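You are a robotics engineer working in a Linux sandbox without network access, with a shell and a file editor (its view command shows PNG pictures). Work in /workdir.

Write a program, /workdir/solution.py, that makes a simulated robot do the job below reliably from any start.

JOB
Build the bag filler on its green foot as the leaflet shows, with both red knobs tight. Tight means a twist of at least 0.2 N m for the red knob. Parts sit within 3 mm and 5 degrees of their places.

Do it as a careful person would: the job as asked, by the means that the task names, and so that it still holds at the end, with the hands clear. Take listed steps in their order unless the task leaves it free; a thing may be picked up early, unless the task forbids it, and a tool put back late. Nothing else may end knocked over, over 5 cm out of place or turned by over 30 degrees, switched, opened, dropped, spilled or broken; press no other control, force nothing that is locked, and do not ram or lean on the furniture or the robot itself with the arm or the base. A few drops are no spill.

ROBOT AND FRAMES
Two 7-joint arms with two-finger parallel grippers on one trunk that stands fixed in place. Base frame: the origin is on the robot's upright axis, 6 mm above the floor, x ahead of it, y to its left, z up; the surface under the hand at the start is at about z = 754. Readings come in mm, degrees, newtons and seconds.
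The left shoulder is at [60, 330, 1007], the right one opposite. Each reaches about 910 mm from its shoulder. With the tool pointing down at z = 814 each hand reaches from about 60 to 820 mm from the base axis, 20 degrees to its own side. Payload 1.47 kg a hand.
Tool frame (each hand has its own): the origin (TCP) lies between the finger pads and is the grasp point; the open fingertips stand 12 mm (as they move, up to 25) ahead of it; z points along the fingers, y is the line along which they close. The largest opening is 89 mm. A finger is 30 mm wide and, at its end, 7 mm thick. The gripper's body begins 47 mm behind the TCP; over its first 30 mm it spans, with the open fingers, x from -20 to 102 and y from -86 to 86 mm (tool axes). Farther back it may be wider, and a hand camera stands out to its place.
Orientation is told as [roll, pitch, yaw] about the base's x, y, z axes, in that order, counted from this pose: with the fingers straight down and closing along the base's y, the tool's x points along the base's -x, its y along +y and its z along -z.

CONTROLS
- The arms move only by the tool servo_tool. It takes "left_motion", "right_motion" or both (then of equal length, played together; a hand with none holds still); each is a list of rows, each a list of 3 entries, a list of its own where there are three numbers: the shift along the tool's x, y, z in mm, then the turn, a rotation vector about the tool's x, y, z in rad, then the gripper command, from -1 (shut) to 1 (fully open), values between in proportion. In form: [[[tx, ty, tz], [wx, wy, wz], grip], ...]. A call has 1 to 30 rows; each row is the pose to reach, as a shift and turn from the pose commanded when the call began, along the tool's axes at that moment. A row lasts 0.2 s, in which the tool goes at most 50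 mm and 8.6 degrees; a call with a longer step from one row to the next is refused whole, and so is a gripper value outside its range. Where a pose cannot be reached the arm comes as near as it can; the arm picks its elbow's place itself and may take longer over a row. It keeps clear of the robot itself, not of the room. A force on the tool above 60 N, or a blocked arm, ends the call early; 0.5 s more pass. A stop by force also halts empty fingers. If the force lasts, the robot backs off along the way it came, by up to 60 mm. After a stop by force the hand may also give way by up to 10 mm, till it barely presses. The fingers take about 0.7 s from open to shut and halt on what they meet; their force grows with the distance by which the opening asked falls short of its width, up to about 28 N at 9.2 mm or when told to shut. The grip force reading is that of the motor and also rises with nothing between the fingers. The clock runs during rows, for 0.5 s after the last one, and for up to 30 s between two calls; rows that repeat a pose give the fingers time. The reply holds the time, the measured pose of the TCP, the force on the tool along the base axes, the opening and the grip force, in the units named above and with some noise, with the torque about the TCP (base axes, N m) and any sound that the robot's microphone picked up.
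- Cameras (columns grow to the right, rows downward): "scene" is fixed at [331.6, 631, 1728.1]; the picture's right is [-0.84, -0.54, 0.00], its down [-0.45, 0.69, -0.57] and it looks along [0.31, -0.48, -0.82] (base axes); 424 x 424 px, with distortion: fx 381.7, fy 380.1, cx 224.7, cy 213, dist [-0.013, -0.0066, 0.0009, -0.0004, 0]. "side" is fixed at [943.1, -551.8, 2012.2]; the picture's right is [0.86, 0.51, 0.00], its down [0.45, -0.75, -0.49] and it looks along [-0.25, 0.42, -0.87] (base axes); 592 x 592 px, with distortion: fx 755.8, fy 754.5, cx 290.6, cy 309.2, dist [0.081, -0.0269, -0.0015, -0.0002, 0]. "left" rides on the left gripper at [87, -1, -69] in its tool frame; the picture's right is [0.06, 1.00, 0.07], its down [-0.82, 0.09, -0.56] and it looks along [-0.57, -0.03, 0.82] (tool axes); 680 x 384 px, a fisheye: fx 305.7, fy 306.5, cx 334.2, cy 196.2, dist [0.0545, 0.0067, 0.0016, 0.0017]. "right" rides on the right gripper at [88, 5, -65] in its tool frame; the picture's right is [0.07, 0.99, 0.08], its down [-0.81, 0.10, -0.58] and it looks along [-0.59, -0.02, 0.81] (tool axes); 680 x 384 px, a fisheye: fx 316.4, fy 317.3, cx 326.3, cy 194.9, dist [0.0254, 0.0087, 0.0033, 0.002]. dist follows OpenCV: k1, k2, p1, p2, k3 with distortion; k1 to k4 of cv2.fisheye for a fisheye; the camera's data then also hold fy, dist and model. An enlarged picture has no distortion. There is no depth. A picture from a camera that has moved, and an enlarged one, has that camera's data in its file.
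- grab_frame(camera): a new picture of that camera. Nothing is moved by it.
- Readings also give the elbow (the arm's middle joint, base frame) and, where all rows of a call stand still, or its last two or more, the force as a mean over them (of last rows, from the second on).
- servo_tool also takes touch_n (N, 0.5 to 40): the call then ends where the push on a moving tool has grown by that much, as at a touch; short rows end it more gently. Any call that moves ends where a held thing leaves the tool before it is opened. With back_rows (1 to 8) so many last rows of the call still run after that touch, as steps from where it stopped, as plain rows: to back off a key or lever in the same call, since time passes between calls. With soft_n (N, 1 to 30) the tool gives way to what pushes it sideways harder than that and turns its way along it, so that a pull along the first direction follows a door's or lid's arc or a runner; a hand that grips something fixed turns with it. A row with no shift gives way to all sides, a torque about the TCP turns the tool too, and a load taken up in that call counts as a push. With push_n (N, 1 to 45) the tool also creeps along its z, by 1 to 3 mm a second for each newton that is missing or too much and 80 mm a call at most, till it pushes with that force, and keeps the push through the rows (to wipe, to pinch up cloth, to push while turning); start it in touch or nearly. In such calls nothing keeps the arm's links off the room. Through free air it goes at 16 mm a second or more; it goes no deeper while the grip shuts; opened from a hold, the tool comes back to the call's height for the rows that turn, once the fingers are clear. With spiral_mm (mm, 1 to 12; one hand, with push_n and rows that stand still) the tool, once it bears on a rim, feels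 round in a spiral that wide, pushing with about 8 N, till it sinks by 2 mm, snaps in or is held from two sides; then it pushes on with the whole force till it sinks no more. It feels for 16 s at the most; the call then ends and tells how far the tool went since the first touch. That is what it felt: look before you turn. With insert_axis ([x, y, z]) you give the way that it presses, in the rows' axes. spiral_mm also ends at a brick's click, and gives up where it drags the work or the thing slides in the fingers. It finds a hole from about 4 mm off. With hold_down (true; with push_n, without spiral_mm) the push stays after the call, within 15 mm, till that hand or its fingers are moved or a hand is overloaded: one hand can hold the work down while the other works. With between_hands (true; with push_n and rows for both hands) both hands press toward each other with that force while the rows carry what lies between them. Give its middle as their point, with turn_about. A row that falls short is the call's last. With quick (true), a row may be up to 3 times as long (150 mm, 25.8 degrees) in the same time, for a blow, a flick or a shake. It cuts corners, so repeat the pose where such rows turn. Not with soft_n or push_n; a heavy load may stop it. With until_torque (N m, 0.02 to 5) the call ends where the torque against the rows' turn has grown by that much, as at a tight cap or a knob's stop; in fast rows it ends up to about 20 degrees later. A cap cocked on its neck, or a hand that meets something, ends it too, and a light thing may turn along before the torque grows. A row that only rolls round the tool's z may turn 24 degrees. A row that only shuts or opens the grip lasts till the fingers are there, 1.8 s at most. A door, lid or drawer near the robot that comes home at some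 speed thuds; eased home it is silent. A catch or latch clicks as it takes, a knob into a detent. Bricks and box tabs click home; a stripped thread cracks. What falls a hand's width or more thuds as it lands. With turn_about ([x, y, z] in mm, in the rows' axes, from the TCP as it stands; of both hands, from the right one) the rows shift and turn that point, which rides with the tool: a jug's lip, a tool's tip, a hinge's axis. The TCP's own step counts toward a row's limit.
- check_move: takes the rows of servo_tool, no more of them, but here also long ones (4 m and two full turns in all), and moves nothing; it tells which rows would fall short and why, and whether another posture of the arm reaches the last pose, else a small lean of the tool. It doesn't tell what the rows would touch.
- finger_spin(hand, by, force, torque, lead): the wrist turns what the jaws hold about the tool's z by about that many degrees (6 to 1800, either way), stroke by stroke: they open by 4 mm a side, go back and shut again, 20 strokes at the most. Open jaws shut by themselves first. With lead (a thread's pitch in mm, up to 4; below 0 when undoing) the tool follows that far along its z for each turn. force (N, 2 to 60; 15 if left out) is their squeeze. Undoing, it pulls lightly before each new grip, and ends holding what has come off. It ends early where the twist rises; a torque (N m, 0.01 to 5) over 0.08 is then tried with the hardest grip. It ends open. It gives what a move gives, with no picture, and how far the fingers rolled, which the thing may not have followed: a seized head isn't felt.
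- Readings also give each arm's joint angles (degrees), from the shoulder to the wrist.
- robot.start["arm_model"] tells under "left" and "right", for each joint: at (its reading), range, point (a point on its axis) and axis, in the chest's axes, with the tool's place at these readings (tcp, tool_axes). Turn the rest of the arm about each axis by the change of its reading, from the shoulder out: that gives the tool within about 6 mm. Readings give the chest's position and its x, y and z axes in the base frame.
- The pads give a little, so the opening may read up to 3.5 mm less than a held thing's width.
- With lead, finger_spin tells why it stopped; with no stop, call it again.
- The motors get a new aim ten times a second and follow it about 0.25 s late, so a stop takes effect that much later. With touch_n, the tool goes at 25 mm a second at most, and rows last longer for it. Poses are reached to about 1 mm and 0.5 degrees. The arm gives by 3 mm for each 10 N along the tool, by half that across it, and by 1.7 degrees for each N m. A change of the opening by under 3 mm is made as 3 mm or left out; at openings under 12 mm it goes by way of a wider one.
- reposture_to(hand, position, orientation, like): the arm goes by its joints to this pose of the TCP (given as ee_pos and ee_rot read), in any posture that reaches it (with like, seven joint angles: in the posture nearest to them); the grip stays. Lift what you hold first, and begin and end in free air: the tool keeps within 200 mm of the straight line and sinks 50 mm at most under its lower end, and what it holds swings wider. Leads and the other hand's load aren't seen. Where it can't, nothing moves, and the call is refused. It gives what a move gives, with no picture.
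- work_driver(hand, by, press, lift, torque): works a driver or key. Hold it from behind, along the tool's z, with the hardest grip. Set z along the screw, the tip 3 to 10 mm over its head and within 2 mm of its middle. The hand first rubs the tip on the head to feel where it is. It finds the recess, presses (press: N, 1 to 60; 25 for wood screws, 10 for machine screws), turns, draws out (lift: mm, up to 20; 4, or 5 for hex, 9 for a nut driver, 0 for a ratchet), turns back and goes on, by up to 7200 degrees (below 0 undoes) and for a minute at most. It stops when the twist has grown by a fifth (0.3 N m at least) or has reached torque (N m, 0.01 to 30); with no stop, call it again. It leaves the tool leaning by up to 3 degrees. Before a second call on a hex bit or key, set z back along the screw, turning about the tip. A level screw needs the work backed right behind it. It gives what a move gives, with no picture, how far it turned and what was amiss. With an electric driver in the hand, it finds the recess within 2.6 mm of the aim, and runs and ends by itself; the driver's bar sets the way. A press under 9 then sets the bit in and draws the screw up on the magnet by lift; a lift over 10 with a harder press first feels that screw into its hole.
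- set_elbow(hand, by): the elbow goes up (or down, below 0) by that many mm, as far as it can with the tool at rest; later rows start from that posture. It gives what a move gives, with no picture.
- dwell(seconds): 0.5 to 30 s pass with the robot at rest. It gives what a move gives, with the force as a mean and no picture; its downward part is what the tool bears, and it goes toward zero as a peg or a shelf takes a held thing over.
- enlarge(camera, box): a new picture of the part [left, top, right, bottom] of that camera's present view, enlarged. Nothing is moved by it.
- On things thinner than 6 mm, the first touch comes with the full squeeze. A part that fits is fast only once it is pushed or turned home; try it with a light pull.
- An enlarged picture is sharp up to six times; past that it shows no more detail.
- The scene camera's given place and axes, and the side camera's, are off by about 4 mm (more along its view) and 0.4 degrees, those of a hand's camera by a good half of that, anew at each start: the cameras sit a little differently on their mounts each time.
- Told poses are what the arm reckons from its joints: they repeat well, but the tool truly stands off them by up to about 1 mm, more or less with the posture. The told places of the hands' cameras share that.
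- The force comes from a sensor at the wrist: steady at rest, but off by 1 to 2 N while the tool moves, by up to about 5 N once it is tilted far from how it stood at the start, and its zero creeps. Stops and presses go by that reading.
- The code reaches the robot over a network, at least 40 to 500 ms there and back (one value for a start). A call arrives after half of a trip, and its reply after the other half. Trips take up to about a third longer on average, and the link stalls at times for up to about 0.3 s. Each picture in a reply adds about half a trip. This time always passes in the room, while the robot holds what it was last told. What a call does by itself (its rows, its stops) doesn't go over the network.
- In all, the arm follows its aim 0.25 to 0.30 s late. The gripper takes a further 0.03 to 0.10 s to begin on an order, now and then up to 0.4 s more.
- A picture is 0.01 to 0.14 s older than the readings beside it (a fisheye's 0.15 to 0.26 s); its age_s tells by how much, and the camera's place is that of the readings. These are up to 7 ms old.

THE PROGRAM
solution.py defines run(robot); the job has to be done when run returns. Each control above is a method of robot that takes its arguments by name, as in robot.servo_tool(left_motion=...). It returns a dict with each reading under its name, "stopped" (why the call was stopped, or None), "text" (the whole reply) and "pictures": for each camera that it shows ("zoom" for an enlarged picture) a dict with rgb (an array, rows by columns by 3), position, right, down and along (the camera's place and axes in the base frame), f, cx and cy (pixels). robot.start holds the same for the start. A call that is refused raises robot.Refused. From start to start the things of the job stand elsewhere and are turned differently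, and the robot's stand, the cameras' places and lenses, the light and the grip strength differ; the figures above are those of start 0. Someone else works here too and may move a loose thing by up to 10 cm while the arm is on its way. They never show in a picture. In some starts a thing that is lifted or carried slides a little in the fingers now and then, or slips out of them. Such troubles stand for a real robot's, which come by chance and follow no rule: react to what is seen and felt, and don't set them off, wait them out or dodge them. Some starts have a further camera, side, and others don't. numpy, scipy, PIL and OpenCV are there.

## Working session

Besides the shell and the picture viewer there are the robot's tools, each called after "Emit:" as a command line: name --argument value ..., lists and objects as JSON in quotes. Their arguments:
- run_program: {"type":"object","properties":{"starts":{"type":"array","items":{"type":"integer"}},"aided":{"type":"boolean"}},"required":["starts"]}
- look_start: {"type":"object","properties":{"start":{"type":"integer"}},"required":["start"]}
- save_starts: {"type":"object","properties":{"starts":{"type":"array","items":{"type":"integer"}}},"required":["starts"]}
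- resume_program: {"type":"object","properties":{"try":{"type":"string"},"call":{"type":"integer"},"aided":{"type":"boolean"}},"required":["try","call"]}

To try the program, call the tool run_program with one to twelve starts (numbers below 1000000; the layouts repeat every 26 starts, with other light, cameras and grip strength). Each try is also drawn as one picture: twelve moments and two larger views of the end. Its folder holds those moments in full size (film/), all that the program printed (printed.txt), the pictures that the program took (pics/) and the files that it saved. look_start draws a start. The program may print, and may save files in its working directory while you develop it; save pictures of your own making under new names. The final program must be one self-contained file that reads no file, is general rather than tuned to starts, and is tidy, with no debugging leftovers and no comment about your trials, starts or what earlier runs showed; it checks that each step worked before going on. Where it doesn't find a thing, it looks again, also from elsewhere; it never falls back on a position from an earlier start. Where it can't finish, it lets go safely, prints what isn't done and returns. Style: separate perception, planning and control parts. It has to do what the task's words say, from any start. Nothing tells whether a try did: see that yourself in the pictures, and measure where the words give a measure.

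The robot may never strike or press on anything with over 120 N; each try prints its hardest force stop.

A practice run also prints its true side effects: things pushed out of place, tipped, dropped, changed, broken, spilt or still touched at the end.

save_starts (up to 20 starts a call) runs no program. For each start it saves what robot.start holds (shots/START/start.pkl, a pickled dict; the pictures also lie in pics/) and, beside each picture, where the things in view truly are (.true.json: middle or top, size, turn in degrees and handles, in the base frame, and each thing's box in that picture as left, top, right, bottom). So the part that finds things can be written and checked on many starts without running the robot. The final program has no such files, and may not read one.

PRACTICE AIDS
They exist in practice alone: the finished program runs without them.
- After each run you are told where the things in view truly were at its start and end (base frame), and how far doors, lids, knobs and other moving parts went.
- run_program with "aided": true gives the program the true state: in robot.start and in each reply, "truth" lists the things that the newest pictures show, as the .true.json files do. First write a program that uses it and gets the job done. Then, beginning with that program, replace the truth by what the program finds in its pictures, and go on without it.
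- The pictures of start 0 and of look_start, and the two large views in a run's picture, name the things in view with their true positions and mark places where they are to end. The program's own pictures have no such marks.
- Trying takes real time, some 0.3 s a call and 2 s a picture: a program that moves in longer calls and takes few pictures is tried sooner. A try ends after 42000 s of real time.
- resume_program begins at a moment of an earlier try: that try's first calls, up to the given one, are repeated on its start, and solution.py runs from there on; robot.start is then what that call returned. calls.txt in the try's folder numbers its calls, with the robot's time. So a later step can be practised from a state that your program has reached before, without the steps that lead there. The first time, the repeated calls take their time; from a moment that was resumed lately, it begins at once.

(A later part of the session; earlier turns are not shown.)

```bash
cd /workdir && cat src/f_control.py
```

```text
# =============================================================================================
# Control: one hand
# =============================================================================================


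class Trouble(Exception):
    """Something did not go as planned."""


class Hand:
    """An arm with its gripper and camera. hold is the pose of its load in the tool frame."""

    def __init__(self, robot, side):
        self.robot, self.side, self.sign = robot, side, 1 if side == "left" else -1
        self.load = self.hold = self.grasp = None
        self.read(robot.start)
        self.asked = self.opening
        self.lens = robot.grab_frame(camera=side)["pictures"][side]
        self.mount = inv(self.tool) @ camera_pose(self.lens)
        self.mount_error, self.white, self.calibrated = np.eye(4), np.ones(3), False

    def read(self, reply):
        rotation = Rotation.from_euler("xyz", reply[f"{self.side}_ee_rot"], degrees=True).as_matrix()
        self.tool = pose(reply[f"{self.side}_ee_pos"], rotation) @ DOWN
        self.opening = reply[f"{self.side}_gripper_width"]
        self.force = np.array(reply[f"{self.side}_contact_force"])
        self.torque = np.array(reply[f"{self.side}_wrist_torque"])
        joints = reply[f"{self.side}_joint angles"]
        self.wound = abs(joints[0]) > 100 or abs(joints[4]) > 40
        self.stance = stance_of(self.side, self.tool)
        by_joint = 180 + self.sign * joints[6]
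        self.stance[5] = by_joint + wrapped(self.stance[5] - by_joint)
        if self.load:
            self.load.pose = self.tool @ self.hold
            if self.opening < max(self.grasp.width - 7, 0.5):
                name, self.load = self.load.shape.name, None
                raise Trouble(f"the {name} slipped out of the fingers")

    def play(self, poses, **options):
        """Moves through tool poses, one a row; returns why it was stopped, or None.

        Rows count from the measured pose, so what the arm has fallen short of its aim is made up.
        """
        start, grip = self.tool, float(np.clip(2 * self.asked / FULL_OPENING - 1, -1, 1))
        poses = [where for ends in zip([start] + poses, poses) for where in stepped(*ends, 48, 8.2)]
        while poses:
            batch = list(itertools.takewhile(lambda where: gap(start, where)[1] < 140, poses[:30]))
            moves = [inv(start) @ where for where in batch]
            rows = [[move[:3, 3].tolist(), vector_of(move).tolist(), grip] for move in moves]
            reply = self.robot.servo_tool(**{f"{self.side}_motion": rows}, **options)
            self.read(reply)
            if reply["stopped"]:
                return reply["stopped"]
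            start, poses = batch[-1], poses[len(batch):]
        return None

    def glide(self, goal, step=12.0, **options):
        """Moves straight to a goal, step mm a row; returns why it was stopped, or None.

        The wrist sticks over very small turns, so a shift of the load's lower end stands in for those.
        """
        if gap(self.tool, goal)[1] < 0.5:
            end = self.hold[:3, 3] if self.load else np.zeros(3)
            goal = pose(carry(goal, end) - carry(self.tool, end)) @ self.tool
        return self.play(stepped(self.tool, goal, step, 4) + [goal], **options)

    def reposture(self, goal):
        """Goes by the joints to a tool pose, in the arm's usual posture."""
        angles = Rotation.from_matrix((goal @ DOWN)[:3, :3]).as_euler("xyz", degrees=True)
        self.read(self.robot.reposture_to(hand=self.side, position=goal[:3, 3].tolist(), orientation=angles.tolist(),
                                          like=USUAL_POSTURE))

    def rest(self, rows=3):
        self.play([self.tool] * rows)

    def set_opening(self, opening):
        if abs(opening - self.asked) > 1:
            self.asked = opening
            self.rest(2)

    def take(self, thing, grasp, planned):
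        """Shuts the fingers on a thing that lies as grasp says from the tool pose planned."""
        off = inv(self.tool) @ planned
        self.set_opening(0)
        if not max(grasp.width - 4.5, 0.5) < self.opening < grasp.width + 5:
            found = self.opening
            self.set_opening(grasp.opening)
            raise Trouble(f"the fingers closed to {found:.0f} mm on the {thing.shape.name}")
        centred = pose(off[:3, 3] * (1, 0, 1), rotation_of(vector_of(off) * (0, 1, 0)))
        self.load, self.grasp, self.hold = thing, grasp, centred @ inv(planned) @ thing.pose

    def release(self):
        """Opens the fingers and draws them back from the load."""
        self.load = None
        self.set_opening(self.grasp.opening)
        self.glide(backed(self.tool, self.grasp.approach))

    def picture(self, points=None):
        """A new picture: the whole one, or an enlarged one of the part that shows the points."""
        if points is None:
            return self.robot.grab_frame(camera=self.side)["pictures"][self.side]
        camera = Camera(self.lens, self.tool @ self.mount, self.tool, [])
        pixels = np.clip(camera.project(points), 0, camera.size)
        half = np.clip(np.ptp(pixels, axis=0).max() / 2 + 22, 40, camera.size[1] / 2)
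        middle = np.clip((pixels.min(0) + pixels.max(0)) / 2, half, camera.size - half)
        box = [int(value) for value in (*(middle - half), *(middle + half))]
        return self.robot.enlarge(camera=self.side, box=box)["pictures"]["zoom"]

    def view(self, points=None):
        """A new picture as a view. Edges right beside the pads are left out, as they mirror them."""
        view = View(self.picture(points), self.tool, gripper_boxes(self.opening - 2.5), self.white)
        return view.moved(self.mount_error)

    def calibrate(self):
        """Learns the camera's colour cast from the table, and its true place from the fingers."""
        self.white = white_of(self.picture()["rgb"])
        self.set_opening(FULL_OPENING)
        fingers = self.picture(carry(self.tool, FINGERS.edges[:, :3]))
        error = mount_error(View(fingers, self.tool, [], self.white))
        if error is not None:
            self.mount_error, self.calibrated = error, True


# =============================================================================================
# Control: the job
# =============================================================================================

# Pairs of a far and a near station from which the hands look over the table:
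# x, y to the hand's own side, and the camera's forward lean.
OVERVIEWS = [((565, 200, 2), (440, 220, 0)), ((600, 340, 10), (440, 170, 8)), ((565, 270, 2), (430, 340, 0))]
HOVER = 22.0
# Offsets, along the pads and across them, that are tried when a part does not go in where it was aimed.
MISSES = [(0, 0), (0, 0), (2.2, 0), (-2.2, 0), (0, 1.6), (0, -1.6), (4.2, 0), (-4.2, 0)]
SEATED, TIGHT, FIRM = 0.12, 0.2, 0.34  # N m: twists at which a knob bears on the plate, is tight, is left
MOST_TROUBLES, MOST_MOVES = 8, 70  # troubles at one step, and moves in all, before the job is given up


class Builder:
    """Works through the leaflet's steps, looking before and after each."""

    def __init__(self, robot):
        self.robot, self.scene = robot, Scene()
        self.planner = Planner(self.scene)
        self.hands = {side: Hand(robot, side) for side in SHOULDERS}
        self.working = self.station = None
        self.false_finds = 0  # close looks in a row that did not bear out the survey

    # ----- moving about

    def travel(self, hand, goal, exactly=True):
        """Takes a hand over all things to a goal, or at least to about its height."""
        way, self.station = self.planner.way(hand, goal), None
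        stopped = hand.play(way + [goal]) if way else "there is no clear way"
        distance, angle = gap(hand.tool, goal) if exactly else (goal[2, 3] - hand.tool[2, 3] - 25, 0)
        if stopped or distance > 15 or angle > 5:
            self.planner.failed.append(goal)
            raise Trouble(f"the {hand.side} hand did not get to its goal: {stopped or 'it fell short'}")

    def climb(self, hand):
        """Takes a hand up into free air, drawing it toward the shoulder where a joint at its end holds it back."""
        for _ in range(3):
            top = above(hand.side, np.r_[hand.stance[:5], 180], ALOFT)
            try:
                return self.travel(hand, tool_at(hand.side, top), exactly=False)
            except Trouble:
                self.travel(hand, tool_at(hand.side, above(hand.side, hand.stance, hand.stance[2] + 20, inward=70)))
        raise Trouble(f"the {hand.side} hand can't be raised")

    def park(self, hand):
        """Takes a hand aside, but a load not off the table; an arm that has wound up is unwound if there is a way."""
        goal = tool_at(hand.side, np.r_[(540, 220 * hand.sign, ALOFT) if hand.load else PARKING[hand.side], 0, 0, 180])
        if hand.wound:
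            self.climb(hand)
            with contextlib.suppress(self.robot.Refused):
                hand.reposture(goal)
        if gap(hand.tool, goal)[0] > 20:
            self.travel(hand, goal)

    def use(self, side):
        """The hand of a side, with the other one out of its way."""
        for hand in sorted(self.hands.values(), key=lambda hand: hand.side == side):
            if hand.side != side or hand.wound:
                self.park(hand)
        self.working = self.hands[side]
        return self.working

    def reach_in(self, hand, tool):
        """Brings the open fingers round a thing, feeling for anything in their way."""
        for distance in (14, 4, 0):
            if hand.glide(backed(tool, distance), 5, touch_n=5):
                self.planner.failed.append(tool)
                raise Trouble("the fingers met something on their way in")

    # ----- looking

    def overlook(self, station):
        """Brings both hands to a station over the table."""
        x, y, forward = station
        for hand in sorted(self.hands.values(), key=lambda hand: hand.sign * hand.tool[1, 3]):
            lean = angle_between(UP, hand.mount[:3, 2]) + forward
            self.travel(hand, shift(x, y * hand.sign, ALOFT) @ turn("z", 180) @ turn("y", lean) @ DOWN)
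            if not hand.calibrated:
                hand.calibrate()
            hand.set_opening(14)
        self.station = station

    def overviews(self, station, points=None):
        if station != self.station:
            self.overlook(station)
        return [hand.view(points) for hand in self.hands.values()]

    def survey(self):
        """Finds all things on the table, from other stations while a part is missing or keeps being mistaken."""
        first = self.false_finds // 2 % len(OVERVIEWS)
        for far, near in OVERVIEWS[first:] + OVERVIEWS[:first]:

            @functools.lru_cache(maxsize=None)
            def enlarged(area):
                heights = self.scene.table, self.scene.table + 120
                points = patches((area[0] - 40, area[2] + 40), (area[1] - 40, area[3] + 40), heights)
                return self.overviews(near if area[0] < 600 else far, points)

            self.scene.survey(self.overviews(far) + self.overviews(near), enlarged)
            missing = [shape.name for shape in self.scene.missing() if shape not in (BLOCK, BOARD)]
            if not missing:
                return
        raise Trouble("not found: " + ", ".join(missing))

    def look_at(self, hand, things):
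        """Two close views of some things, from different sides."""
        hand.set_opening(FULL_OPENING)
        views = []
        while len(views) < 2:
            tool = self.planner.viewpoint(hand, things, views)
            if tool is None:
                raise Trouble(f"the {things[0].shape.name} is too far off for a close look")
            self.travel(hand, tool)
            views.append(hand.view(np.vstack([thing.skin for thing in things])))
        return views

    def locate(self, hand, thing):
        """Measures a loose thing; returns the views that show it."""
        try:
            views, thing.seated = self.look_at(hand, [thing]), False
            if not self.scene.pin_down(thing, views):
                raise Trouble(f"the {thing.shape.name} is not where it was seen")
        except Trouble:
            self.scene.forget(thing)
            self.false_finds += 1
            raise
        self.false_finds = 0
        return views

    def inspect(self, hand):
        """Measures the foot and each part on it anew."""
        scene = self.scene
        seen = scene.refit_foot(self.look_at(hand, scene.built()))
        if not seen:
            raise Trouble("the foot is not where it was seen")
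        correction, views = seen
        hand.mount_error = correction @ hand.mount_error
        for step in filter(scene.part_at, STEPS):
            part = scene.part_at(step)
            if not scene.refit_mounted(step, views):
                scene.forget(part)
                raise Trouble(f"the {step.name} is not in its place")

    def confirm(self, hand, thing):
        """A new view of a thing, which has to show it where it was measured."""
        view, screens = hand.view(thing.skin), self.scene.screens(thing)
        where = fit(thing.shape, thing.pose, [view], 1.0, (0.6, 0.6, 0.6, 0.3, 0.3, 1), screens)
        if support(thing.shape, where, [view], screens)[0] < SHOWN or not alike(thing.shape, where, thing.pose, 3, 6):
            self.scene.doubt(thing)
            raise Trouble(f"the {thing.shape.name} has moved")
        return view

    def check_hold(self, hand, also=()):
        """Sees how the load sits in the fingers; returns the view, which also shows some other points."""
        view = hand.view(np.vstack([hand.load.skin, *also]))
        if self.scene.refit_held(hand.load, view, hand.tool, hand.grasp) < POSSIBLE:
            raise Trouble(f"it is unclear how the {hand.load.shape.name} sits in the fingers")
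        hand.hold = inv(hand.tool) @ hand.load.pose
        return view

    # ----- handling parts

    def tow_foot(self, side):
        """Draws the bare foot over the table by one of its sockets."""
        hand, foot = self.use(side), self.scene.foot
        self.inspect(hand)
        tow = self.planner.tow()
        if tow:
            hand = self.use(tow.side)
            hand.set_opening(tow.grasp.opening)
            self.travel(hand, backed(tow.tools[0], tow.grasp.approach))
            self.confirm(hand, foot)
            self.reach_in(hand, tow.tools[0])
            hand.take(foot, tow.grasp, tow.tools[0])
            stopped = hand.play(tow.tools[1:], touch_n=25)
            hand.release()
            foot.pose = levelled(FOOT, foot.pose)
            if stopped:
                self.planner.failed.append(tow.tools[0])
                raise Trouble("the foot did not slide freely")

    def pick(self, hand, thing, transfer, views):
        grasp, relative = transfer.grasp, inv(thing.pose) @ transfer.tool
        hand.set_opening(grasp.opening)
        self.travel(hand, backed(transfer.tool, grasp.approach))
        self.scene.refit(thing, views + [self.confirm(hand, thing)], 1.0, (1, 1, 1, 1, 1, 2))
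        tool = thing.pose @ relative
        self.reach_in(hand, tool)
        hand.take(thing, grasp, tool)
        if hand.glide(self.planner.lifting(hand), 5, touch_n=12):
            self.planner.failed.append(tool)
            hand.glide(tool, 3, touch_n=15)
            hand.release()
            raise Trouble(f"the {thing.shape.name} did not come free")
        self.check_hold(hand)

    def lower(self, hand, seat, depth):
        """Lowers the load by feel toward the tool pose seat; returns how far above it the tool stopped."""
        for height in (depth + 10, depth + 5, depth + 3):
            if hand.glide(raised(seat, height), 4, touch_n=4):
                break
        else:
            hand.glide(raised(seat, -3), 1.3, touch_n=3.5)
        return hand.tool[2, 3] - seat[2, 3]

    def lay_down(self, hand, stopover=None):
        """Sets the load down on a bare part of the table."""
        options = [(0.0, stopover, None)] if stopover is not None else self.planner.stopovers(hand.load)
        placings = [(cost + fall, self.planner.placing(hand, raised(where, fall)))
                    for cost, where, _ in options for fall in (2, 8)]
        best = cheapest((cost + placing[0], placing[1]) for cost, placing in placings if placing)
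        if not best:
            raise Trouble(f"there is no place to lay the {hand.load.shape.name} down")
        self.travel(hand, raised(best[1], LIFT))
        self.lower(hand, raised(best[1], -6), 8)
        hand.glide(raised(hand.tool, 0.7))
        hand.release()

    def set_down(self, hand):
        """Sets a load that gets no better place down by feel, just as it is held."""
        for _, spot, _ in itertools.islice(self.planner.stopovers(hand.load), 1):
            hand.glide(raised(hand.tool, max(0, ALOFT - hand.tool[2, 3])), touch_n=8)
            hand.glide(shift(*(spot - hand.load.pose)[:2, 3], 0) @ hand.tool, touch_n=8)
        hand.glide(raised(hand.tool, self.scene.table - hand.tool[2, 3]), 4, touch_n=3)
        hand.release()

    def aim(self, hand, step, miss, roll=None):
        """Holds the load over its place and looks at both; returns the tool pose that seats it, offset by miss."""
        for _ in range(4):
            target = self.scene.target(step)
            placing = self.planner.placing(hand, target, roll)
            if not placing or (step.shape is KNOB and placing[1][2, 2] > -0.97):
                raise Trouble(f"the {step.name} can't be put in as it is held")
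            hover = raised(placing[1], step.depth + HOVER)
            place = inv(target) @ placing[1] @ hand.hold
            if max(gap(hand.tool, hover)) > 4:
                self.travel(hand, hover)
            view = self.check_hold(hand, [carry(target, corners(35, 35, step.depth))])
            if self.scene.refit_built(view) < SHOWN:
                raise Trouble("the foot is not where it was seen")
            seat = self.scene.target(step) @ place @ inv(hand.hold)
            if max(gap(seat, placing[1])) < 5:
                across = unit(seat[:3, 1] * (1, 1, 0))
                return pose(miss[0] * np.cross(across, UP) + miss[1] * across) @ seat
        raise Trouble(f"the {step.name} keeps sliding in the fingers")

    def insert(self, hand, step):
        """Puts the load into its place and lets go once it is seen to be in."""
        for miss in MISSES:
            seat = self.aim(hand, step, miss)
            entered = step.depth - min(6.0, step.depth / 2)
            short = self.lower(hand, seat, step.depth)
            if 1.5 < short < entered:
                hand.glide(raised(hand.tool, -short - 2), 1.3, touch_n=8)
            if short < entered:
                self.check_hold(hand)
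                if hand.load.pose[2, 3] - self.scene.target(step)[2, 3] < entered:
                    hand.glide(raised(hand.tool, 0.7))
                    part = hand.load
                    hand.release()
                    places = equivalents(part.shape, self.scene.target(step))
                    part.pose = min(places, key=lambda place: gap(place, part.pose)[1])
                    return
            hand.glide(raised(seat, step.depth + HOVER), 5)
        raise Trouble(f"the {step.name} does not go in")

    def start_thread(self, hand, step):
        """Sets the held knob on its stud and turns it until a light pull shows that the thread has taken."""
        for miss in MISSES:
            seat = raised(self.aim(hand, step, miss, roll=310), FREE_THREAD - 0.7)
            hand.rest()
            free = hand.force[2]
            if abs(self.lower(hand, seat, 1.0)) < 4:
                axis, start = hand.load.pose[:3, 3], raised(hand.tool, 0.3 * (hand.force[2] - free - 4))
                hand.play([raised(turned_about(axis, turn("z", -angle)) @ start, -THREAD_PITCH * angle / 360)
                           for angle in np.arange(0, hand.stance[5] - 35, 8)], until_torque=TIGHT)
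                screwed = raised(hand.tool, 0.3 * (hand.force[2] - free))
                hand.glide(raised(screwed, 2.5), 1)
                hand.rest()
                if hand.force[2] < free - 1.0:
                    hand.glide(screwed, 1)
                    knob, hand.load = hand.load, None
                    hand.set_opening(hand.grasp.width + 12)
                    knob.pose = raised(self.scene.target(step), FREE_THREAD - 1.5)
                    return knob
            hand.glide(raised(hand.tool, HOVER), 5)
        raise Trouble(f"the {step.name} does not take on its thread")

    def twist(self, hand, grasp):
        """Turns the knob between the open fingers on in small steps; returns the most twist that it bore at rest.

        The hand bears down on it meanwhile, so that the foot does not turn along on the table.
        """
        hand.rest()
        free, borne = hand.torque[2], 0.0
        hand.set_opening(0)
        hand.glide(raised(hand.tool, -3), 1)
        for number in range(14):
            if borne >= FIRM or (number >= 6 and borne < SEATED / 2):
                break
            hand.play([hand.tool @ turn("z", 1.5)] * 3)
            borne = max(borne, hand.torque[2] - free)
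        hand.glide(raised(hand.tool, 3), 1)
        hand.set_opening(grasp.width + 12)
        return borne

    def tighten(self, hand, knob):
        """Spins a knob that is on its thread down with the open fingers round it, until it is tight."""
        grasp = GRASPS[KNOB][0]
        roll = np.clip(hand.stance[5], 120, 240)
        tool = tool_at(hand.side, np.r_[knob.pose[:3, 3] + grasp.tool[:3, 3], 0, 0, roll])
        if gap(hand.tool, tool)[0] > 12:
            hand.set_opening(grasp.opening)
            self.travel(hand, backed(tool, grasp.approach))
            self.reach_in(hand, tool)
        for _ in range(2):
            hand.glide(tool)
        for _ in range(6):
            reply = self.robot.finger_spin(hand=hand.side, by=1800, lead=THREAD_PITCH, torque=SEATED)
            hand.read(reply)
            hand.asked = hand.opening
            knob.tight = bool(reply["stopped"]) and self.twist(hand, grasp) >= 1.25 * TIGHT
            if knob.tight:
                break
        knob.pose = raised(knob.pose, max(hand.tool[2, 3] - tool[2, 3], self.scene.table + PLATE_TOP - knob.pose[2, 3]))
        hand.glide(backed(hand.tool, grasp.approach))
        if not knob.tight:
            raise Trouble("the knob does not get tight")

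    # ----- the whole job

    def advance(self):
        """Makes the next move; returns True once a last look has shown that all is done."""
        scene, planner = self.scene, self.planner
        steps = scene.open_steps()
        if not steps:
            self.inspect(self.use(self.working.side))
            return not scene.open_steps()
        step, tow = steps[0], len(scene.built()) == 1 and planner.tow()
        if tow:
            self.tow_foot(tow.side)
        elif scene.part_at(step):
            hand = self.use(planner.nearer_side(scene.part_at(step).centre))
            self.inspect(hand)
            if scene.part_at(step):
                self.tighten(hand, scene.part_at(step))
        else:
            self.bring(step)
        return False

    def bring(self, step):
        """Takes a loose part to its place, or to a stopover on the way there."""
        scene, planner = self.scene, self.planner
        if not scene.loose(step.shape):
            raise Trouble(f"no {step.shape.name} is at hand")
        thing, sketch = planner.next_transfer(step)
        hand = self.use(sketch.side if sketch else planner.nearer_side(thing.centre))
        self.inspect(hand)
        if scene.open_steps()[0] != step:
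            return
        views = self.locate(hand, thing)
        thing.seated = thing in scene.built()
        if thing.seated:
            return
        plan = planner.transfer(thing, step, [hand.side])
        if not plan or not sketch or plan.cost > sketch.cost + 8:
            other = planner.next_transfer(step)[1]
            if other and (not plan or plan.cost > other.cost + 8):
                return
        if not plan:
            scene.doubt(thing)
            raise Trouble(f"there is no way to take the {thing.shape.name}")
        self.pick(hand, thing, plan, views)
        if plan.stopover is not None:
            self.lay_down(hand, plan.stopover)
        elif step.shape is KNOB:
            self.tighten(hand, self.start_thread(hand, step))
        else:
            self.insert(hand, step)

    def free_hands(self):
        """Lays down what the hands hold and draws them back from whatever is near."""
        for hand in self.hands.values():
            try:
                if hand.load:
                    self.lay_down(self.use(hand.side))
            except (Trouble, self.robot.Refused) as trouble:
                print(f"Trouble: {trouble}")
            if hand.load:
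                self.set_down(hand)
            if self.planner.room().gaps(hand_hull(round(hand.opening)), hand.tool, 20).min() < 15:
                hand.glide(backed(hand.tool, 60), touch_n=10)
            if hand.wound:
                self.park(hand)

    def build(self):
        """Builds the filler; returns the names of the steps that could not be done."""
        troubles, surveyed, done = Counter(), False, False
        for _ in range(MOST_MOVES):
            try:
                if not surveyed:
                    self.free_hands()
                    self.survey()
                    surveyed = True
                done = self.advance()
            except (Trouble, self.robot.Refused) as trouble:
                print(f"Trouble: {trouble}")
                self.planner.failed += [self.working.tool] if self.working else []
                troubles[len(self.scene.open_steps())] += 1
                surveyed = False
            if done or max(troubles.values(), default=0) > MOST_TROUBLES:
                break
        return [] if done else [step.name for step in self.scene.open_steps()] or ["last check"]

    def stand_clear(self):
        """Ends with empty hands out of the way."""
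        for _ in range(3):
            try:
                self.free_hands()
                for hand in self.hands.values():
                    self.park(hand)
                return
            except (Trouble, self.robot.Refused) as trouble:
                print(f"Trouble in clearing the hands: {trouble}")


def run(robot):
    builder = Builder(robot)
    undone = builder.build()
    builder.stand_clear()
    print("Not done: " + ", ".join(undone) if undone else "The bag filler is built and both knobs are tight.")
```

```bash
cd /workdir && cat src/b_shapes.py; cat dev/build.sh; cat dev/ed.py; cat dev/s3.py
```

```text
# =============================================================================================
# Shapes of the parts, of their holders and of the gripper
# =============================================================================================

SLAB_TOP, RING_TOP, SOCKET_TOP = 12.0, 19.0, 37.0
SOCKET_X = 80.0
LEG_BODY, LEG_LENGTH = 124.0, 141.5
PLATE_THICKNESS = 10.0
CUP_HEIGHT, SPOUT_LENGTH = 99.0, 35.0
THREAD_PITCH = 1.25
TRAILING_LENGTH = 133.0  # drawn by a socket, the foot follows like a trailer with its axle this far behind
FULL_OPENING = 89.0

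# Least and most hue (degrees), least and most saturation, in a picture with a white table.
GREEN, RED, ORANGE = (75, 195, 0.12, 1), (-40, 18, 0.35, 1), (3, 48, 0.6, 1)
WOOD, PALE = (5, 55, 0.2, 0.85), (-60, 300, 0, 0.3)


class Shape:
    """A rigid thing: its solids, its sharp edges, its colour and the ways in which it rests.

    patches are points that show its colour from all sides; period is the turn about z after
    which it is the same (0 if round); rests are (tilt, height of its centre over the table),
    the usual one first; twins are motions after which it looks much the same.
    """

    def __init__(self, name, solids, edges, colour=PALE, patches=(), centre=0.0, period=360, rests=(), twins=()):
        self.name, self.solids, self.edges, self.twins = name, solids, np.vstack(edges), twins
        self.colour, self.patches = colour, np.array(patches, float).reshape(-1, 3)
        self.centre, self.period, self.rests = UP * centre, period, rests
        self.radius = max(norm(self.edges[:, :3] - self.centre, axis=1))
        self.skin = np.vstack([solid.skin(9) for solid in solids])

    def distance(self, points):
        return np.min([solid.distance(points) for solid in self.solids], 0)

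    def blocks(self, points, eye):
        return np.any([solid.blocks(points, eye) for solid in self.solids], 0)

    def outline(self, eye):
        """The edge samples that show from the eye, both in the shape's own frame."""
        flanks = [solid.flanks(eye, 3.0) for solid in self.solids if isinstance(solid, Cone)]
        edges = np.vstack([self.edges] + flanks)
        across = norm(np.cross(edges[:, 3:], unit(eye - edges[:, :3])), axis=1)
        thinned = (np.arange(len(edges)) * 0.618) % 1 < 1.5 * across - 0.1
        return edges[thinned & ~self.blocks(edges[:, :3], eye)]

    def resting(self, x, y, table, rest, yaw):
        tilt, height = rest
        return shift(x, y, table + height) @ turn("z", yaw) @ turn("y", tilt) @ pose(-self.centre)


def patches(xs, ys, zs):
    return list(itertools.product(xs, ys, zs))


def flipped(z):
    return turned_about(UP * z, turn("y", 180))


def slides():
    return [turn("z", way) @ shift(length, 0, 0) @ turn("z", -way)
            for way in range(0, 360, 90) for length in (10, 20, 30)]


def foot_shape():
    solids = [Box((-104.6, -54.6, 0), (104.6, 54.6, 11.2)), Cone(32, 0, 32, RING_TOP)]
    edges = [rectangle(104.6, 54.6, z, step=8) for z in (1.2, 11.2)]
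    edges += [circle(radius, RING_TOP) for radius in (28.3, 32.0)]
    for x in (-SOCKET_X, SOCKET_X):
        solids.append(Box((x - 15.9, -15.9, 0), (x + 15.9, 15.9, 35.5)))
        edges += [rectangle(half, half, z, x, 3) for half, z in
                  ((15.85, SOCKET_TOP), (10.65, SOCKET_TOP), (9.25, 35.5))]
        edges.append(uprights(15.85, 15.85, SLAB_TOP, SOCKET_TOP, x))
    return Shape("foot", solids, edges, GREEN, patches((-90, -45, 0, 45, 90), (-42, 42), (10,)),
                 centre=12, period=180, rests=[(0, 12)])


def leg_shape():
    solids = [Box((-9, -9, 0), (9, 9, LEG_BODY)), Cone(3.85, LEG_BODY, 3.85, LEG_LENGTH - 1.5)]
    edges = [rectangle(8.85, 8.85, z, step=2.5) for z in (0.1, LEG_BODY)]
    edges += [uprights(8.85, 8.85, 0, LEG_BODY, step=5), circle(2.6, LEG_LENGTH)]
    return Shape("leg", solids, edges, PALE, patches((0,), (0,), (70, 85, 100, 110, 120)),
                 centre=70, period=90, rests=[(0, 75), (90, 11), (78, 24), (102, 22), (0, 90)],
                 twins=[turn("z", 30), turn("z", 60), flipped(LEG_LENGTH / 2)])


def cup_shape():
    edges = [circle(25.9, 0.2), circle(25.9, CUP_HEIGHT), circle(23.9, CUP_HEIGHT)]
    return Shape("cup", [Cone(25.95, 0, 25.95, CUP_HEIGHT)], edges, PALE, patches((-12, 12), (-12, 12), (50, 85)),
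                 centre=CUP_HEIGHT / 2, period=0, rests=[(0, 54), (90, 27), (180, 52)])


def plate_shape():
    edges = [rectangle(95, 25.95, z, step=6) for z in (0, PLATE_THICKNESS)]
    edges += [circle(18, PLATE_THICKNESS, step=3)]
    edges += [circle(4.65, PLATE_THICKNESS, x, 1.6) for x in (-SOCKET_X, SOCKET_X)]
    return Shape("plate", [Box((-95, -26, 0), (95, 26, PLATE_THICKNESS))], edges, GREEN,
                 patches((-84, -60, -35, 35, 60, 84), (-15, 15), (9,)),
                 centre=5, period=180, rests=[(0, 21), (0, 6), (15, 30), (-15, 30)])


def knob_shape():
    angles = np.linspace(0, 2 * np.pi, 60, endpoint=False)

    def lobes(at, z):
        radius = 15.35 + 0.7 * np.cos(10 * at)
        return np.stack([radius * np.cos(at), radius * np.sin(at), z + 0 * at], 1)

    edges = [np.hstack([lobes(angles, z), unit(lobes(angles + 0.1, z) - lobes(angles - 0.1, z))])
             for z in (8.9, 19.1)]
    solids = [Cone(9, 0, 9, 8.9), Cone(15, 8.9, 15, 19.1)]
    return Shape("knob", solids, edges + [circle(9, 0)], RED, patches((-7, 0, 7), (-7, 0, 7), (15,)),
                 centre=12, period=36, rests=[(0, 30), (0, 12), (54, 14), (90, 15), (180, 9)],
                 twins=[turn("z", 12), turn("z", 24)])


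def hopper_shape():
    solids = [Cone(16.5, 0, 16.5, SPOUT_LENGTH), Cone(24, SPOUT_LENGTH, 24, 38),
              Cone(19, 38, 44.9, 77), Cone(44.9, 77, 44.9, 97)]
    edges = [circle(44.9, 97), circle(42.85, 97), circle(16.5, 0), circle(24, SPOUT_LENGTH), circle(24, 38)]
    return Shape("hopper", solids, edges, ORANGE, patches((-23, 0, 23), (-23, 0, 23), (84,)),
                 centre=60, period=0, rests=[(0, 68), (70, 36), (180, 39), (35, 60)])


def block_shape():
    edges = [rectangle(64.7, 49.7, z, step=6) for z in (0.5, 19.7)]
    return Shape("leg block", [Box((-64.7, -49.7, 0), (64.7, 49.7, 19.7))], edges, WOOD,
                 patches((-55, -18, 18, 55), (-40, 0, 40), (18,)),
                 centre=10, period=180, rests=[(0, 10)], twins=slides())


def board_shape():
    edges = [rectangle(99.7, 99.7, z, step=8) for z in (0.5, 7.7)]
    return Shape("hopper board", [Box((-99.7, -99.7, 0), (99.7, 99.7, 7.7))], edges, WOOD,
                 patches((-85, -30, 30, 85), (-85, -30, 30, 85), (7,)),
                 centre=4, period=90, rests=[(0, 4)], twins=slides())


def fittings_shape():
    """The hopper's stand and the plate's rails, in the frame of the board that bears them."""
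    solids = [Box((-48 - a, 45 - b, 8), (-48 + a, 45 + b, 46)) for a, b in ((27.5, 11), (21, 21), (11, 27.5))]
    solids += [Box((x - 5, -98, 8), (x + 5, -42, 18)) for x in (-50, 50)]
    edges = [circle(radius, 46, -48) + (0, 45, 0, 0, 0, 0) for radius in (19, 27.5)]
    edges += [rectangle(5, 28, 18, x) + (0, -70, 0, 0, 0, 0) for x in (-50, 50)]
    return Shape("board's fittings", solids, edges, WOOD)


def leaflet_shape():
    """The leaflet on its stand, known by its last panel, which shows the filler from above. x runs down the page."""
    edges = [rectangle(24, 46, 0), circle(19, 0), rectangle(65.5, 51, 0, step=8)]
    return Shape("leaflet", [Box((-237, -361, -60), (65, 59, 0))], edges, GREEN,
                 patches((-17, 17), (-38, -25, 25, 38), (0,)), rests=[(62, 59)])


def fingers_shape():
    """The outline of the wide open fingers in the tool frame, with the fingers on its one side."""
    ends = np.array([((15, 51.89, -3), (15, 51.89, 9)), ((15, 51.5, 10.56), (15, 47, 10.56)),
                     ((11, 44.7, 11.37), (-11, 44.7, 11.37)), ((-15.4, 44.7, 5), (-15.4, 44.7, -22))])
    edges = [line(a, b, norm(b - a) / 10) for a, b in [*ends, *ends[:, ::-1] * (1, -1, 1)]]
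    return Shape("fingers", [Box((-20, -86, -77), (20, 86, -47))], edges)


FOOT, LEG, CUP, PLATE = foot_shape(), leg_shape(), cup_shape(), plate_shape()
KNOB, HOPPER, FINGERS = knob_shape(), hopper_shape(), fingers_shape()
BLOCK, BOARD, FITTINGS, LEAFLET = block_shape(), board_shape(), fittings_shape(), leaflet_shape()
OTHER_END = {CUP: flipped(CUP_HEIGHT / 2), LEG: flipped(LEG_BODY / 2)}
BLOCK_HOLES = patches((-35, 35), (-25, 25), (6,))  # two of these, by which way round the block lies


def fingertip(opening):
    """How far the fingertips stand ahead of the TCP; the fingers swing on links."""
    return float(np.sqrt(55.0 ** 2 - (opening / 2 - 9) ** 2) - 29.7)


def gripper_boxes(opening):
    """The room that the gripper takes, in the tool frame: fingers first, then links and body."""
    tip, inner = fingertip(opening), opening / 2
    boxes = []
    for width, thickness, front, back in ((15, 7.5, 0, 44), (16.5, 14, 20, 52)):
        boxes += [Box((-width, side * inner, tip - back), (width, side * (inner + thickness), tip - front))
                  for side in (-1, 1)]
    span = max(inner + 42, 68)
    for outer, front in ((inner + 30, 46), (span, 62)):
        boxes += [Box((-17, side * inner, -60), (17, side * outer, tip - front)) for side in (-1, 1)]
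    return boxes + [Box((-20, -span, -100), (20, span, -47)), Box((-30, -55, -110), (30, 55, -70)),
                    Box((-52, -55, -180), (40, 55, -92))]


#!/bin/bash
# assemble src/ into dev/sol.py; "probe" also writes solution.py with the logging probe, "final" without it
cd /workdir; cat src/[a-z]_*.py > dev/sol.py
if [ "$1" = probe ]; then cat dev/sol.py dev/probe.py > solution.py; [ -n "$2" ] && echo "$2" >> solution.py; fi
if [ "$1" = final ]; then cp dev/sol.py solution.py; fi
true
def sub(f,*pairs):
    p='/workdir/'+(f if '/' in f else [x for x in __import__('glob').glob('src/'+f+'_*.py',root_dir='/workdir')][0]);s=open(p).read()
    for a,b in zip(pairs[::2],pairs[1::2]):
        if isinstance(a,tuple):
            assert s.count(a[0])==1,(a[0],s.count(a[0]));i=s.index(a[0]);j=s.index(a[1],i+1) if a[1] else len(s);s=s[:i]+b+s[j:]
        else:
            assert s.count(a)==1,(a,s.count(a));s=s.replace(a,b)
    open(p,'w').write(s)
from rep import *
from multiprocessing import Pool
def one(d):
    R=Run(os.path.basename(d));o=[]
    for n,e in enumerate(R.rec):
        if e['f']!='survey': continue
        sc,V,enl=R.survey_args(n);t0=time.time()
        try: sc.survey(V,enl)
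        except ValueError: break
        bad=[nm for nm,p,_ in e['after'] if not any(t.shape.name==nm and norm(t.centre-carry(p,t.shape.centre))<8 for t in sc.things)]
        o.append(f'{n}:{len(sc.things)-len(e["after"])}{bad or ""} min inland {min(sc.inland(t.centre) for t in sc.things):.0f} {time.time()-t0:.0f}s')
        if len(o)>1: break
    return d[-12:]+' '+' | '.join(o)
if __name__=='__main__':
    ds=[d for p in sys.argv[1].split(',') for d in sorted(glob.glob('/workdir/runs/'+p+'*')) if os.path.exists(d+'/rec.pkl')]
    for o in Pool(2).imap(one,ds): print(o,flush=True)
```

```bash
cd /workdir && cat runs/041_start5224/printed.txt; ls runs/041_start5224; sed -n 375,402p runs/041_start5224/calls.txt | cut -c1-260; cat dev/rep.py; cat dev/probe.py
```

```text
Trouble: the hopper slipped out of the fingers
Trouble: not found: hopper
Trouble: not found: hopper
Trouble: not found: hopper
Trouble: not found: hopper
Trouble: not found: hopper
Trouble: not found: hopper
Trouble: not found: hopper
Trouble: not found: hopper
Not done: hopper
calls.txt
film
film.png
pics
printed.txt
solution.py
375 1104.8 s servo_tool
376 1111.9 s servo_tool
377 1113.5 s servo_tool
378 1121.1 s servo_tool
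379 1121.4 s enlarge
380 1127.3 s servo_tool
381 1128.6 s servo_tool
382 1128.9 s enlarge
383 1133.9 s servo_tool
384 1134.2 s enlarge
385 1138.6 s servo_tool
386 1138.9 s enlarge
387 1143.8 s servo_tool
388 1148.2 s servo_tool
389 1148.5 s enlarge
390 1151.4 s servo_tool
391 1153.0 s servo_tool
392 1154.2 s servo_tool
393 1155.9 s servo_tool
394 1159.3 s servo_tool
395 1159.6 s enlarge
396 1163.2 s servo_tool
397 1166.7 s servo_tool
398 1170.6 s servo_tool
399 1174.3 s reposture_to
400 1179.2 s servo_tool
401 1180.7 s servo_tool
402 1185.1 s servo_tool
from data import *
SH={s.name:s for s in (FOOT,LEG,CUP,PLATE,KNOB,HOPPER,BLOCK,BOARD,FITTINGS,LEAFLET)}
CZ={v[0]:(k,v[1]) for k,v in NAMES.items()}
class Run:
    def __init__(s,name):
        s.d=glob.glob('/workdir/runs/'+name+'*')[0] if '_' not in name else '/workdir/runs/'+name
        s.rec,s.meta=pickle.load(open(s.d+'/rec.pkl','rb'))
        s.files=sorted([f for f in glob.glob(s.d+'/pics/*.png') if not os.path.basename(f).startswith('000_')],key=lambda f:int(os.path.basename(f).split('_')[0]))[-len(s.meta):]
    def pic(s,i): return dict(s.meta[i],rgb=cv2.imread(s.files[i])[:,:,::-1].copy())
    def view(s,e):
        if isinstance(e,int): e=s.meta[e]['view']
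        v=View(s.pic(e[1]),e[5],gripper_boxes(e[4]-2.5),e[3]);v.camera=e[2];v.id=e[1];v.tool=e[5];v.opening=e[4];return v
    def state(s,n):
        e=s.rec[n];sc=Scene();sc.table,sc.edge,sc.bare_spots=e['table'],e['edge'],e['spots']
        for nm,p,t in e['things']: th=Thing(SH[nm],p);th.tight=t;sc.things.append(th)
        def dec(x): return sc.things[x[1]] if x[0]=='thing' else s.view(x) if x[0]=='view' else [dec(v) for v in x[1]] if x[0]=='list' else STEPS[x[1]] if x[0]=='step' else Grasp(*x[1]) if x[0]=='grasp' else x[1]
        return sc,[dec(x) for x in e['a']],e
    def truth(s,i,shape,near):
        n,cz=CZ[shape];T=[t for t in s.meta[i]['truth'] if t['name']==n]
        return min(T,key=lambda t:norm(carry(near,[0,0,cz])-t['centre'])) if T else None
    def err(s,i,shape,p):
        t=s.truth(i,shape,p);return carry(p,[0,0,CZ[shape][1]])-t['centre'] if t else None
    def survey_args(s,n):
        sc,a,e=s.state(n);last=max(v.id for v in a[0]);zs=[]
        for i in range(last+1,len(s.meta)):
            w=s.meta[i].get('view')
            if not w or s.meta[i].get('model')=='fisheye' or abs(w[5][2,3]-ALOFT)>4: break
            zs.append(i)
        s.used=[]
        @functools.lru_cache(maxsize=None)
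        def enl(area):
            c=np.r_[np.add(area[:2],area[2:])/2,sc.table+60]
            def off(i):
                m=s.meta[i];l=carry(inv(m['view'][2]),c);return angle_between(l,[(340-m['cx'])/m['f'],(340-m['cy'])/m['f'],1])
            i=min(zs[::2],key=lambda i:off(i)+off(i+1));s.used.append(i);return [s.view(i),s.view(i+1)]
        return sc,a[0],enl


# ---- development probe ----
import pickle as _pickle, traceback as _tb, time as _time
np.set_printoptions(suppress=True,precision=1,linewidth=200)
_run=run;_DROPS={};_END=False
_S=dict(t=0,pic=-1,truth=None,call=0,rec=[],pics={})
_NAMES={'foot':('green filler foot',18.5),'leg':('square leg',70.75),'cup':('white bag cup',49.5),'plate':('green bridge plate',5),'hopper':('orange hopper',48.5),'knob':('red knob',10.5),'leg block':('leg block',10),'hopper board':('hopper board',23)}
def _log(*a):
    with open('log.txt','a') as f: print(f"{_S['t']:.0f}s #{_S['call']}",*a,file=f)
def _err(thing,views=None):
    if thing.shape.name not in _NAMES: return ''
    n,cz=_NAMES[thing.shape.name];c=carry(thing.pose,[0,0,cz]);T=[t for t in _S['truth'] or [] if t['name']==n]
    s=f'{thing.shape.name}@{c} tilt {angle_between(UP,thing.pose[:3,2]):.1f}'
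    if T: t=min(T,key=lambda t:norm(c-t['centre']));s+=f" err {c-t['centre']} ({t['tilt']})"
    return s
class _Robot:
    def __init__(s,r): s.r=r;s.start=r.start;s.Refused=r.Refused
    def __getattr__(s,name):
        def f(**k):
            _S['call']+=1
            try: r=getattr(s.r,name)(**k)
            except Exception as e: _log('  !!',name,repr(e)[:300]);raise
            _S['t']=r.get('t',_S['t'])
            if r.get('pictures'):
                _S['pic']+=1;p=list(r['pictures'].values())[0];p['id']=_S['pic'];_S['truth']=r.get('truth');_S['pics'][p['id']]=dict({a:b for a,b in p.items() if a!='rgb'},truth=[t for t in r.get('truth') or [] if t['name'] in [v[0] for v in _NAMES.values()]])
            elif 'left_ee_pos' in r:
                h=k.get('hand') or ('left' if 'left_motion' in k else 'right');rows=k.get(h+'_motion',[])
                ex={a:b for a,b in r.items() if a not in('text','truth','pictures','chest position','chest axes','t') and not a.startswith(('left_','right_','stopped')) and 'allow a turn' not in a}
                _log('    .',name[:6],h[0],len(rows),{a:b for a,b in k.items() if 'motion' not in a} or '',r[h+'_ee_pos'],r[h+'_ee_rot'],'F',r[h+'_contact_force'],r[h+'_wrist_torque'],'w',r[h+'_gripper_width'],'J',np.array(r[h+'_joint angles']).round(),(r['stopped'] or '')[:150],ex or '')
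            return r
        return f
def _wrap(cls,name,snap=False):
    g=getattr(cls,name)
    def f(self,*a,**k):
        t0=_time.process_time()
        if snap:
            def enc(x):
                if isinstance(x,Thing): return ('thing',self.things.index(x))
                if isinstance(x,View): return ('view',x.picture['id'],x.camera,x.white,x.opening,x.tool)
                if isinstance(x,list) and x and isinstance(x[0],View): return ('list',[enc(v) for v in x])
                if isinstance(x,Step): return ('step',STEPS.index(x))
                if isinstance(x,Grasp): return ('grasp',tuple(x))
                return ('raw',None if callable(x) else x)
            e=dict(f=name,t=_S['t'],table=self.table,edge=self.edge,spots=self.bare_spots,things=[(t.shape.name,t.pose,t.tight) for t in self.things],a=[enc(x) for x in a],k=k);_S['rec'].append(e);n=len(_S['rec'])-1
        else: _log('>',name,*[x.side if isinstance(x,Hand) else x.shape.name if isinstance(x,(Thing,Step)) else f'cost {x.cost:.1f} lean {angle_between(-UP,x.grasp.tool[:3,2]):.0f} at {x.grasp.tool[:3,3]} open {x.grasp.opening} relay {x.stopover is not None}' if isinstance(x,Transfer) else '' for x in a])
        th=None if not snap else a[0] if isinstance(a[0],Thing) else self.foot if name in('refit_built','refit_foot') else self.part_at(a[0]) if name=='refit_mounted' else None
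        before=th and th.pose
        r=g(self,*a,**k)
        if snap:
            e['after']=[(t.shape.name,t.pose,t.tight) for t in self.things]
            _log(f'  ={name}[{n}] pic{_S["pic"]}',None if r is None else f'{rating(FOOT,self.foot.pose,r[1],self.screens(self.foot)):.2f} cam {r[0][:3,3]} {10*np.degrees(vector_of(r[0]))}' if name=='refit_foot' else round(float(r),2),f'{_time.process_time()-t0:.0f}s',*([_err(th),'moved %.1f %.1f'%misfit(th.shape,before,th.pose)] if th else ['\n        '+_err(t) for t in self.things]))
        elif name in('lower','twist'): _log('  %s %.2f'%(name,r))
        return r
    setattr(cls,name,f)
def run(robot):
    for n in('refit','refit_held','refit_built','refit_foot','survey','pin_down','refit_mounted'): _wrap(Scene,n,True)
    for n in('survey','inspect','locate','tow_foot','pick','lower','lay_down','aim','insert','start_thread','tighten','twist'): _wrap(Builder,n)
    v=Hand.view
    def view(self,*a): r=v(self,*a);r.opening=self.opening;r.white=self.white;_S['pics'][r.picture['id']]['view']=('view',r.picture['id'],r.camera,r.white,r.opening,self.tool);return r
    Hand.view=view
    tr=Builder.travel;rng=np.random.default_rng(int(abs(robot.start['left_ee_pos'][0]*10)+sum(int(p['rgb'].sum()) for p in (robot.start.get('pictures') or {}).values())%9973));left=dict(_DROPS)
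    def travel(self,hand,goal,**kw):
        if hand.load and left.get(hand.load.shape.name,0)>0 and gap(hand.tool,goal)[0]>60:
            left[hand.load.shape.name]-=1;way=self.planner.way(hand,goal);k=len(way)-int(rng.integers(0,3)) if _END else int(rng.integers(1,len(way)-1));way=way[:k]+[way[k-1]]*3 if _END else way;_log('DROP',hand.load.shape.name,k,len(way));self.station=None
            hand.play(way[:k]);hand.asked=hand.grasp.width+10;hand.play(way[k:k+3]);hand.asked=0;hand.rest(4)
        return tr(self,hand,goal,**kw)
    Builder.travel=travel
    i=Trouble.__init__
    def init(self,m): _log('TROUBLE',m);i(self,m)
    Trouble.__init__=init
    try: _run(_Robot(robot))
    except Exception: print(_tb.format_exc()[-600:]);_log(_tb.format_exc())
    _log('END');_pickle.dump((_S['rec'],_S['pics']),open('rec.pkl','wb'))
```

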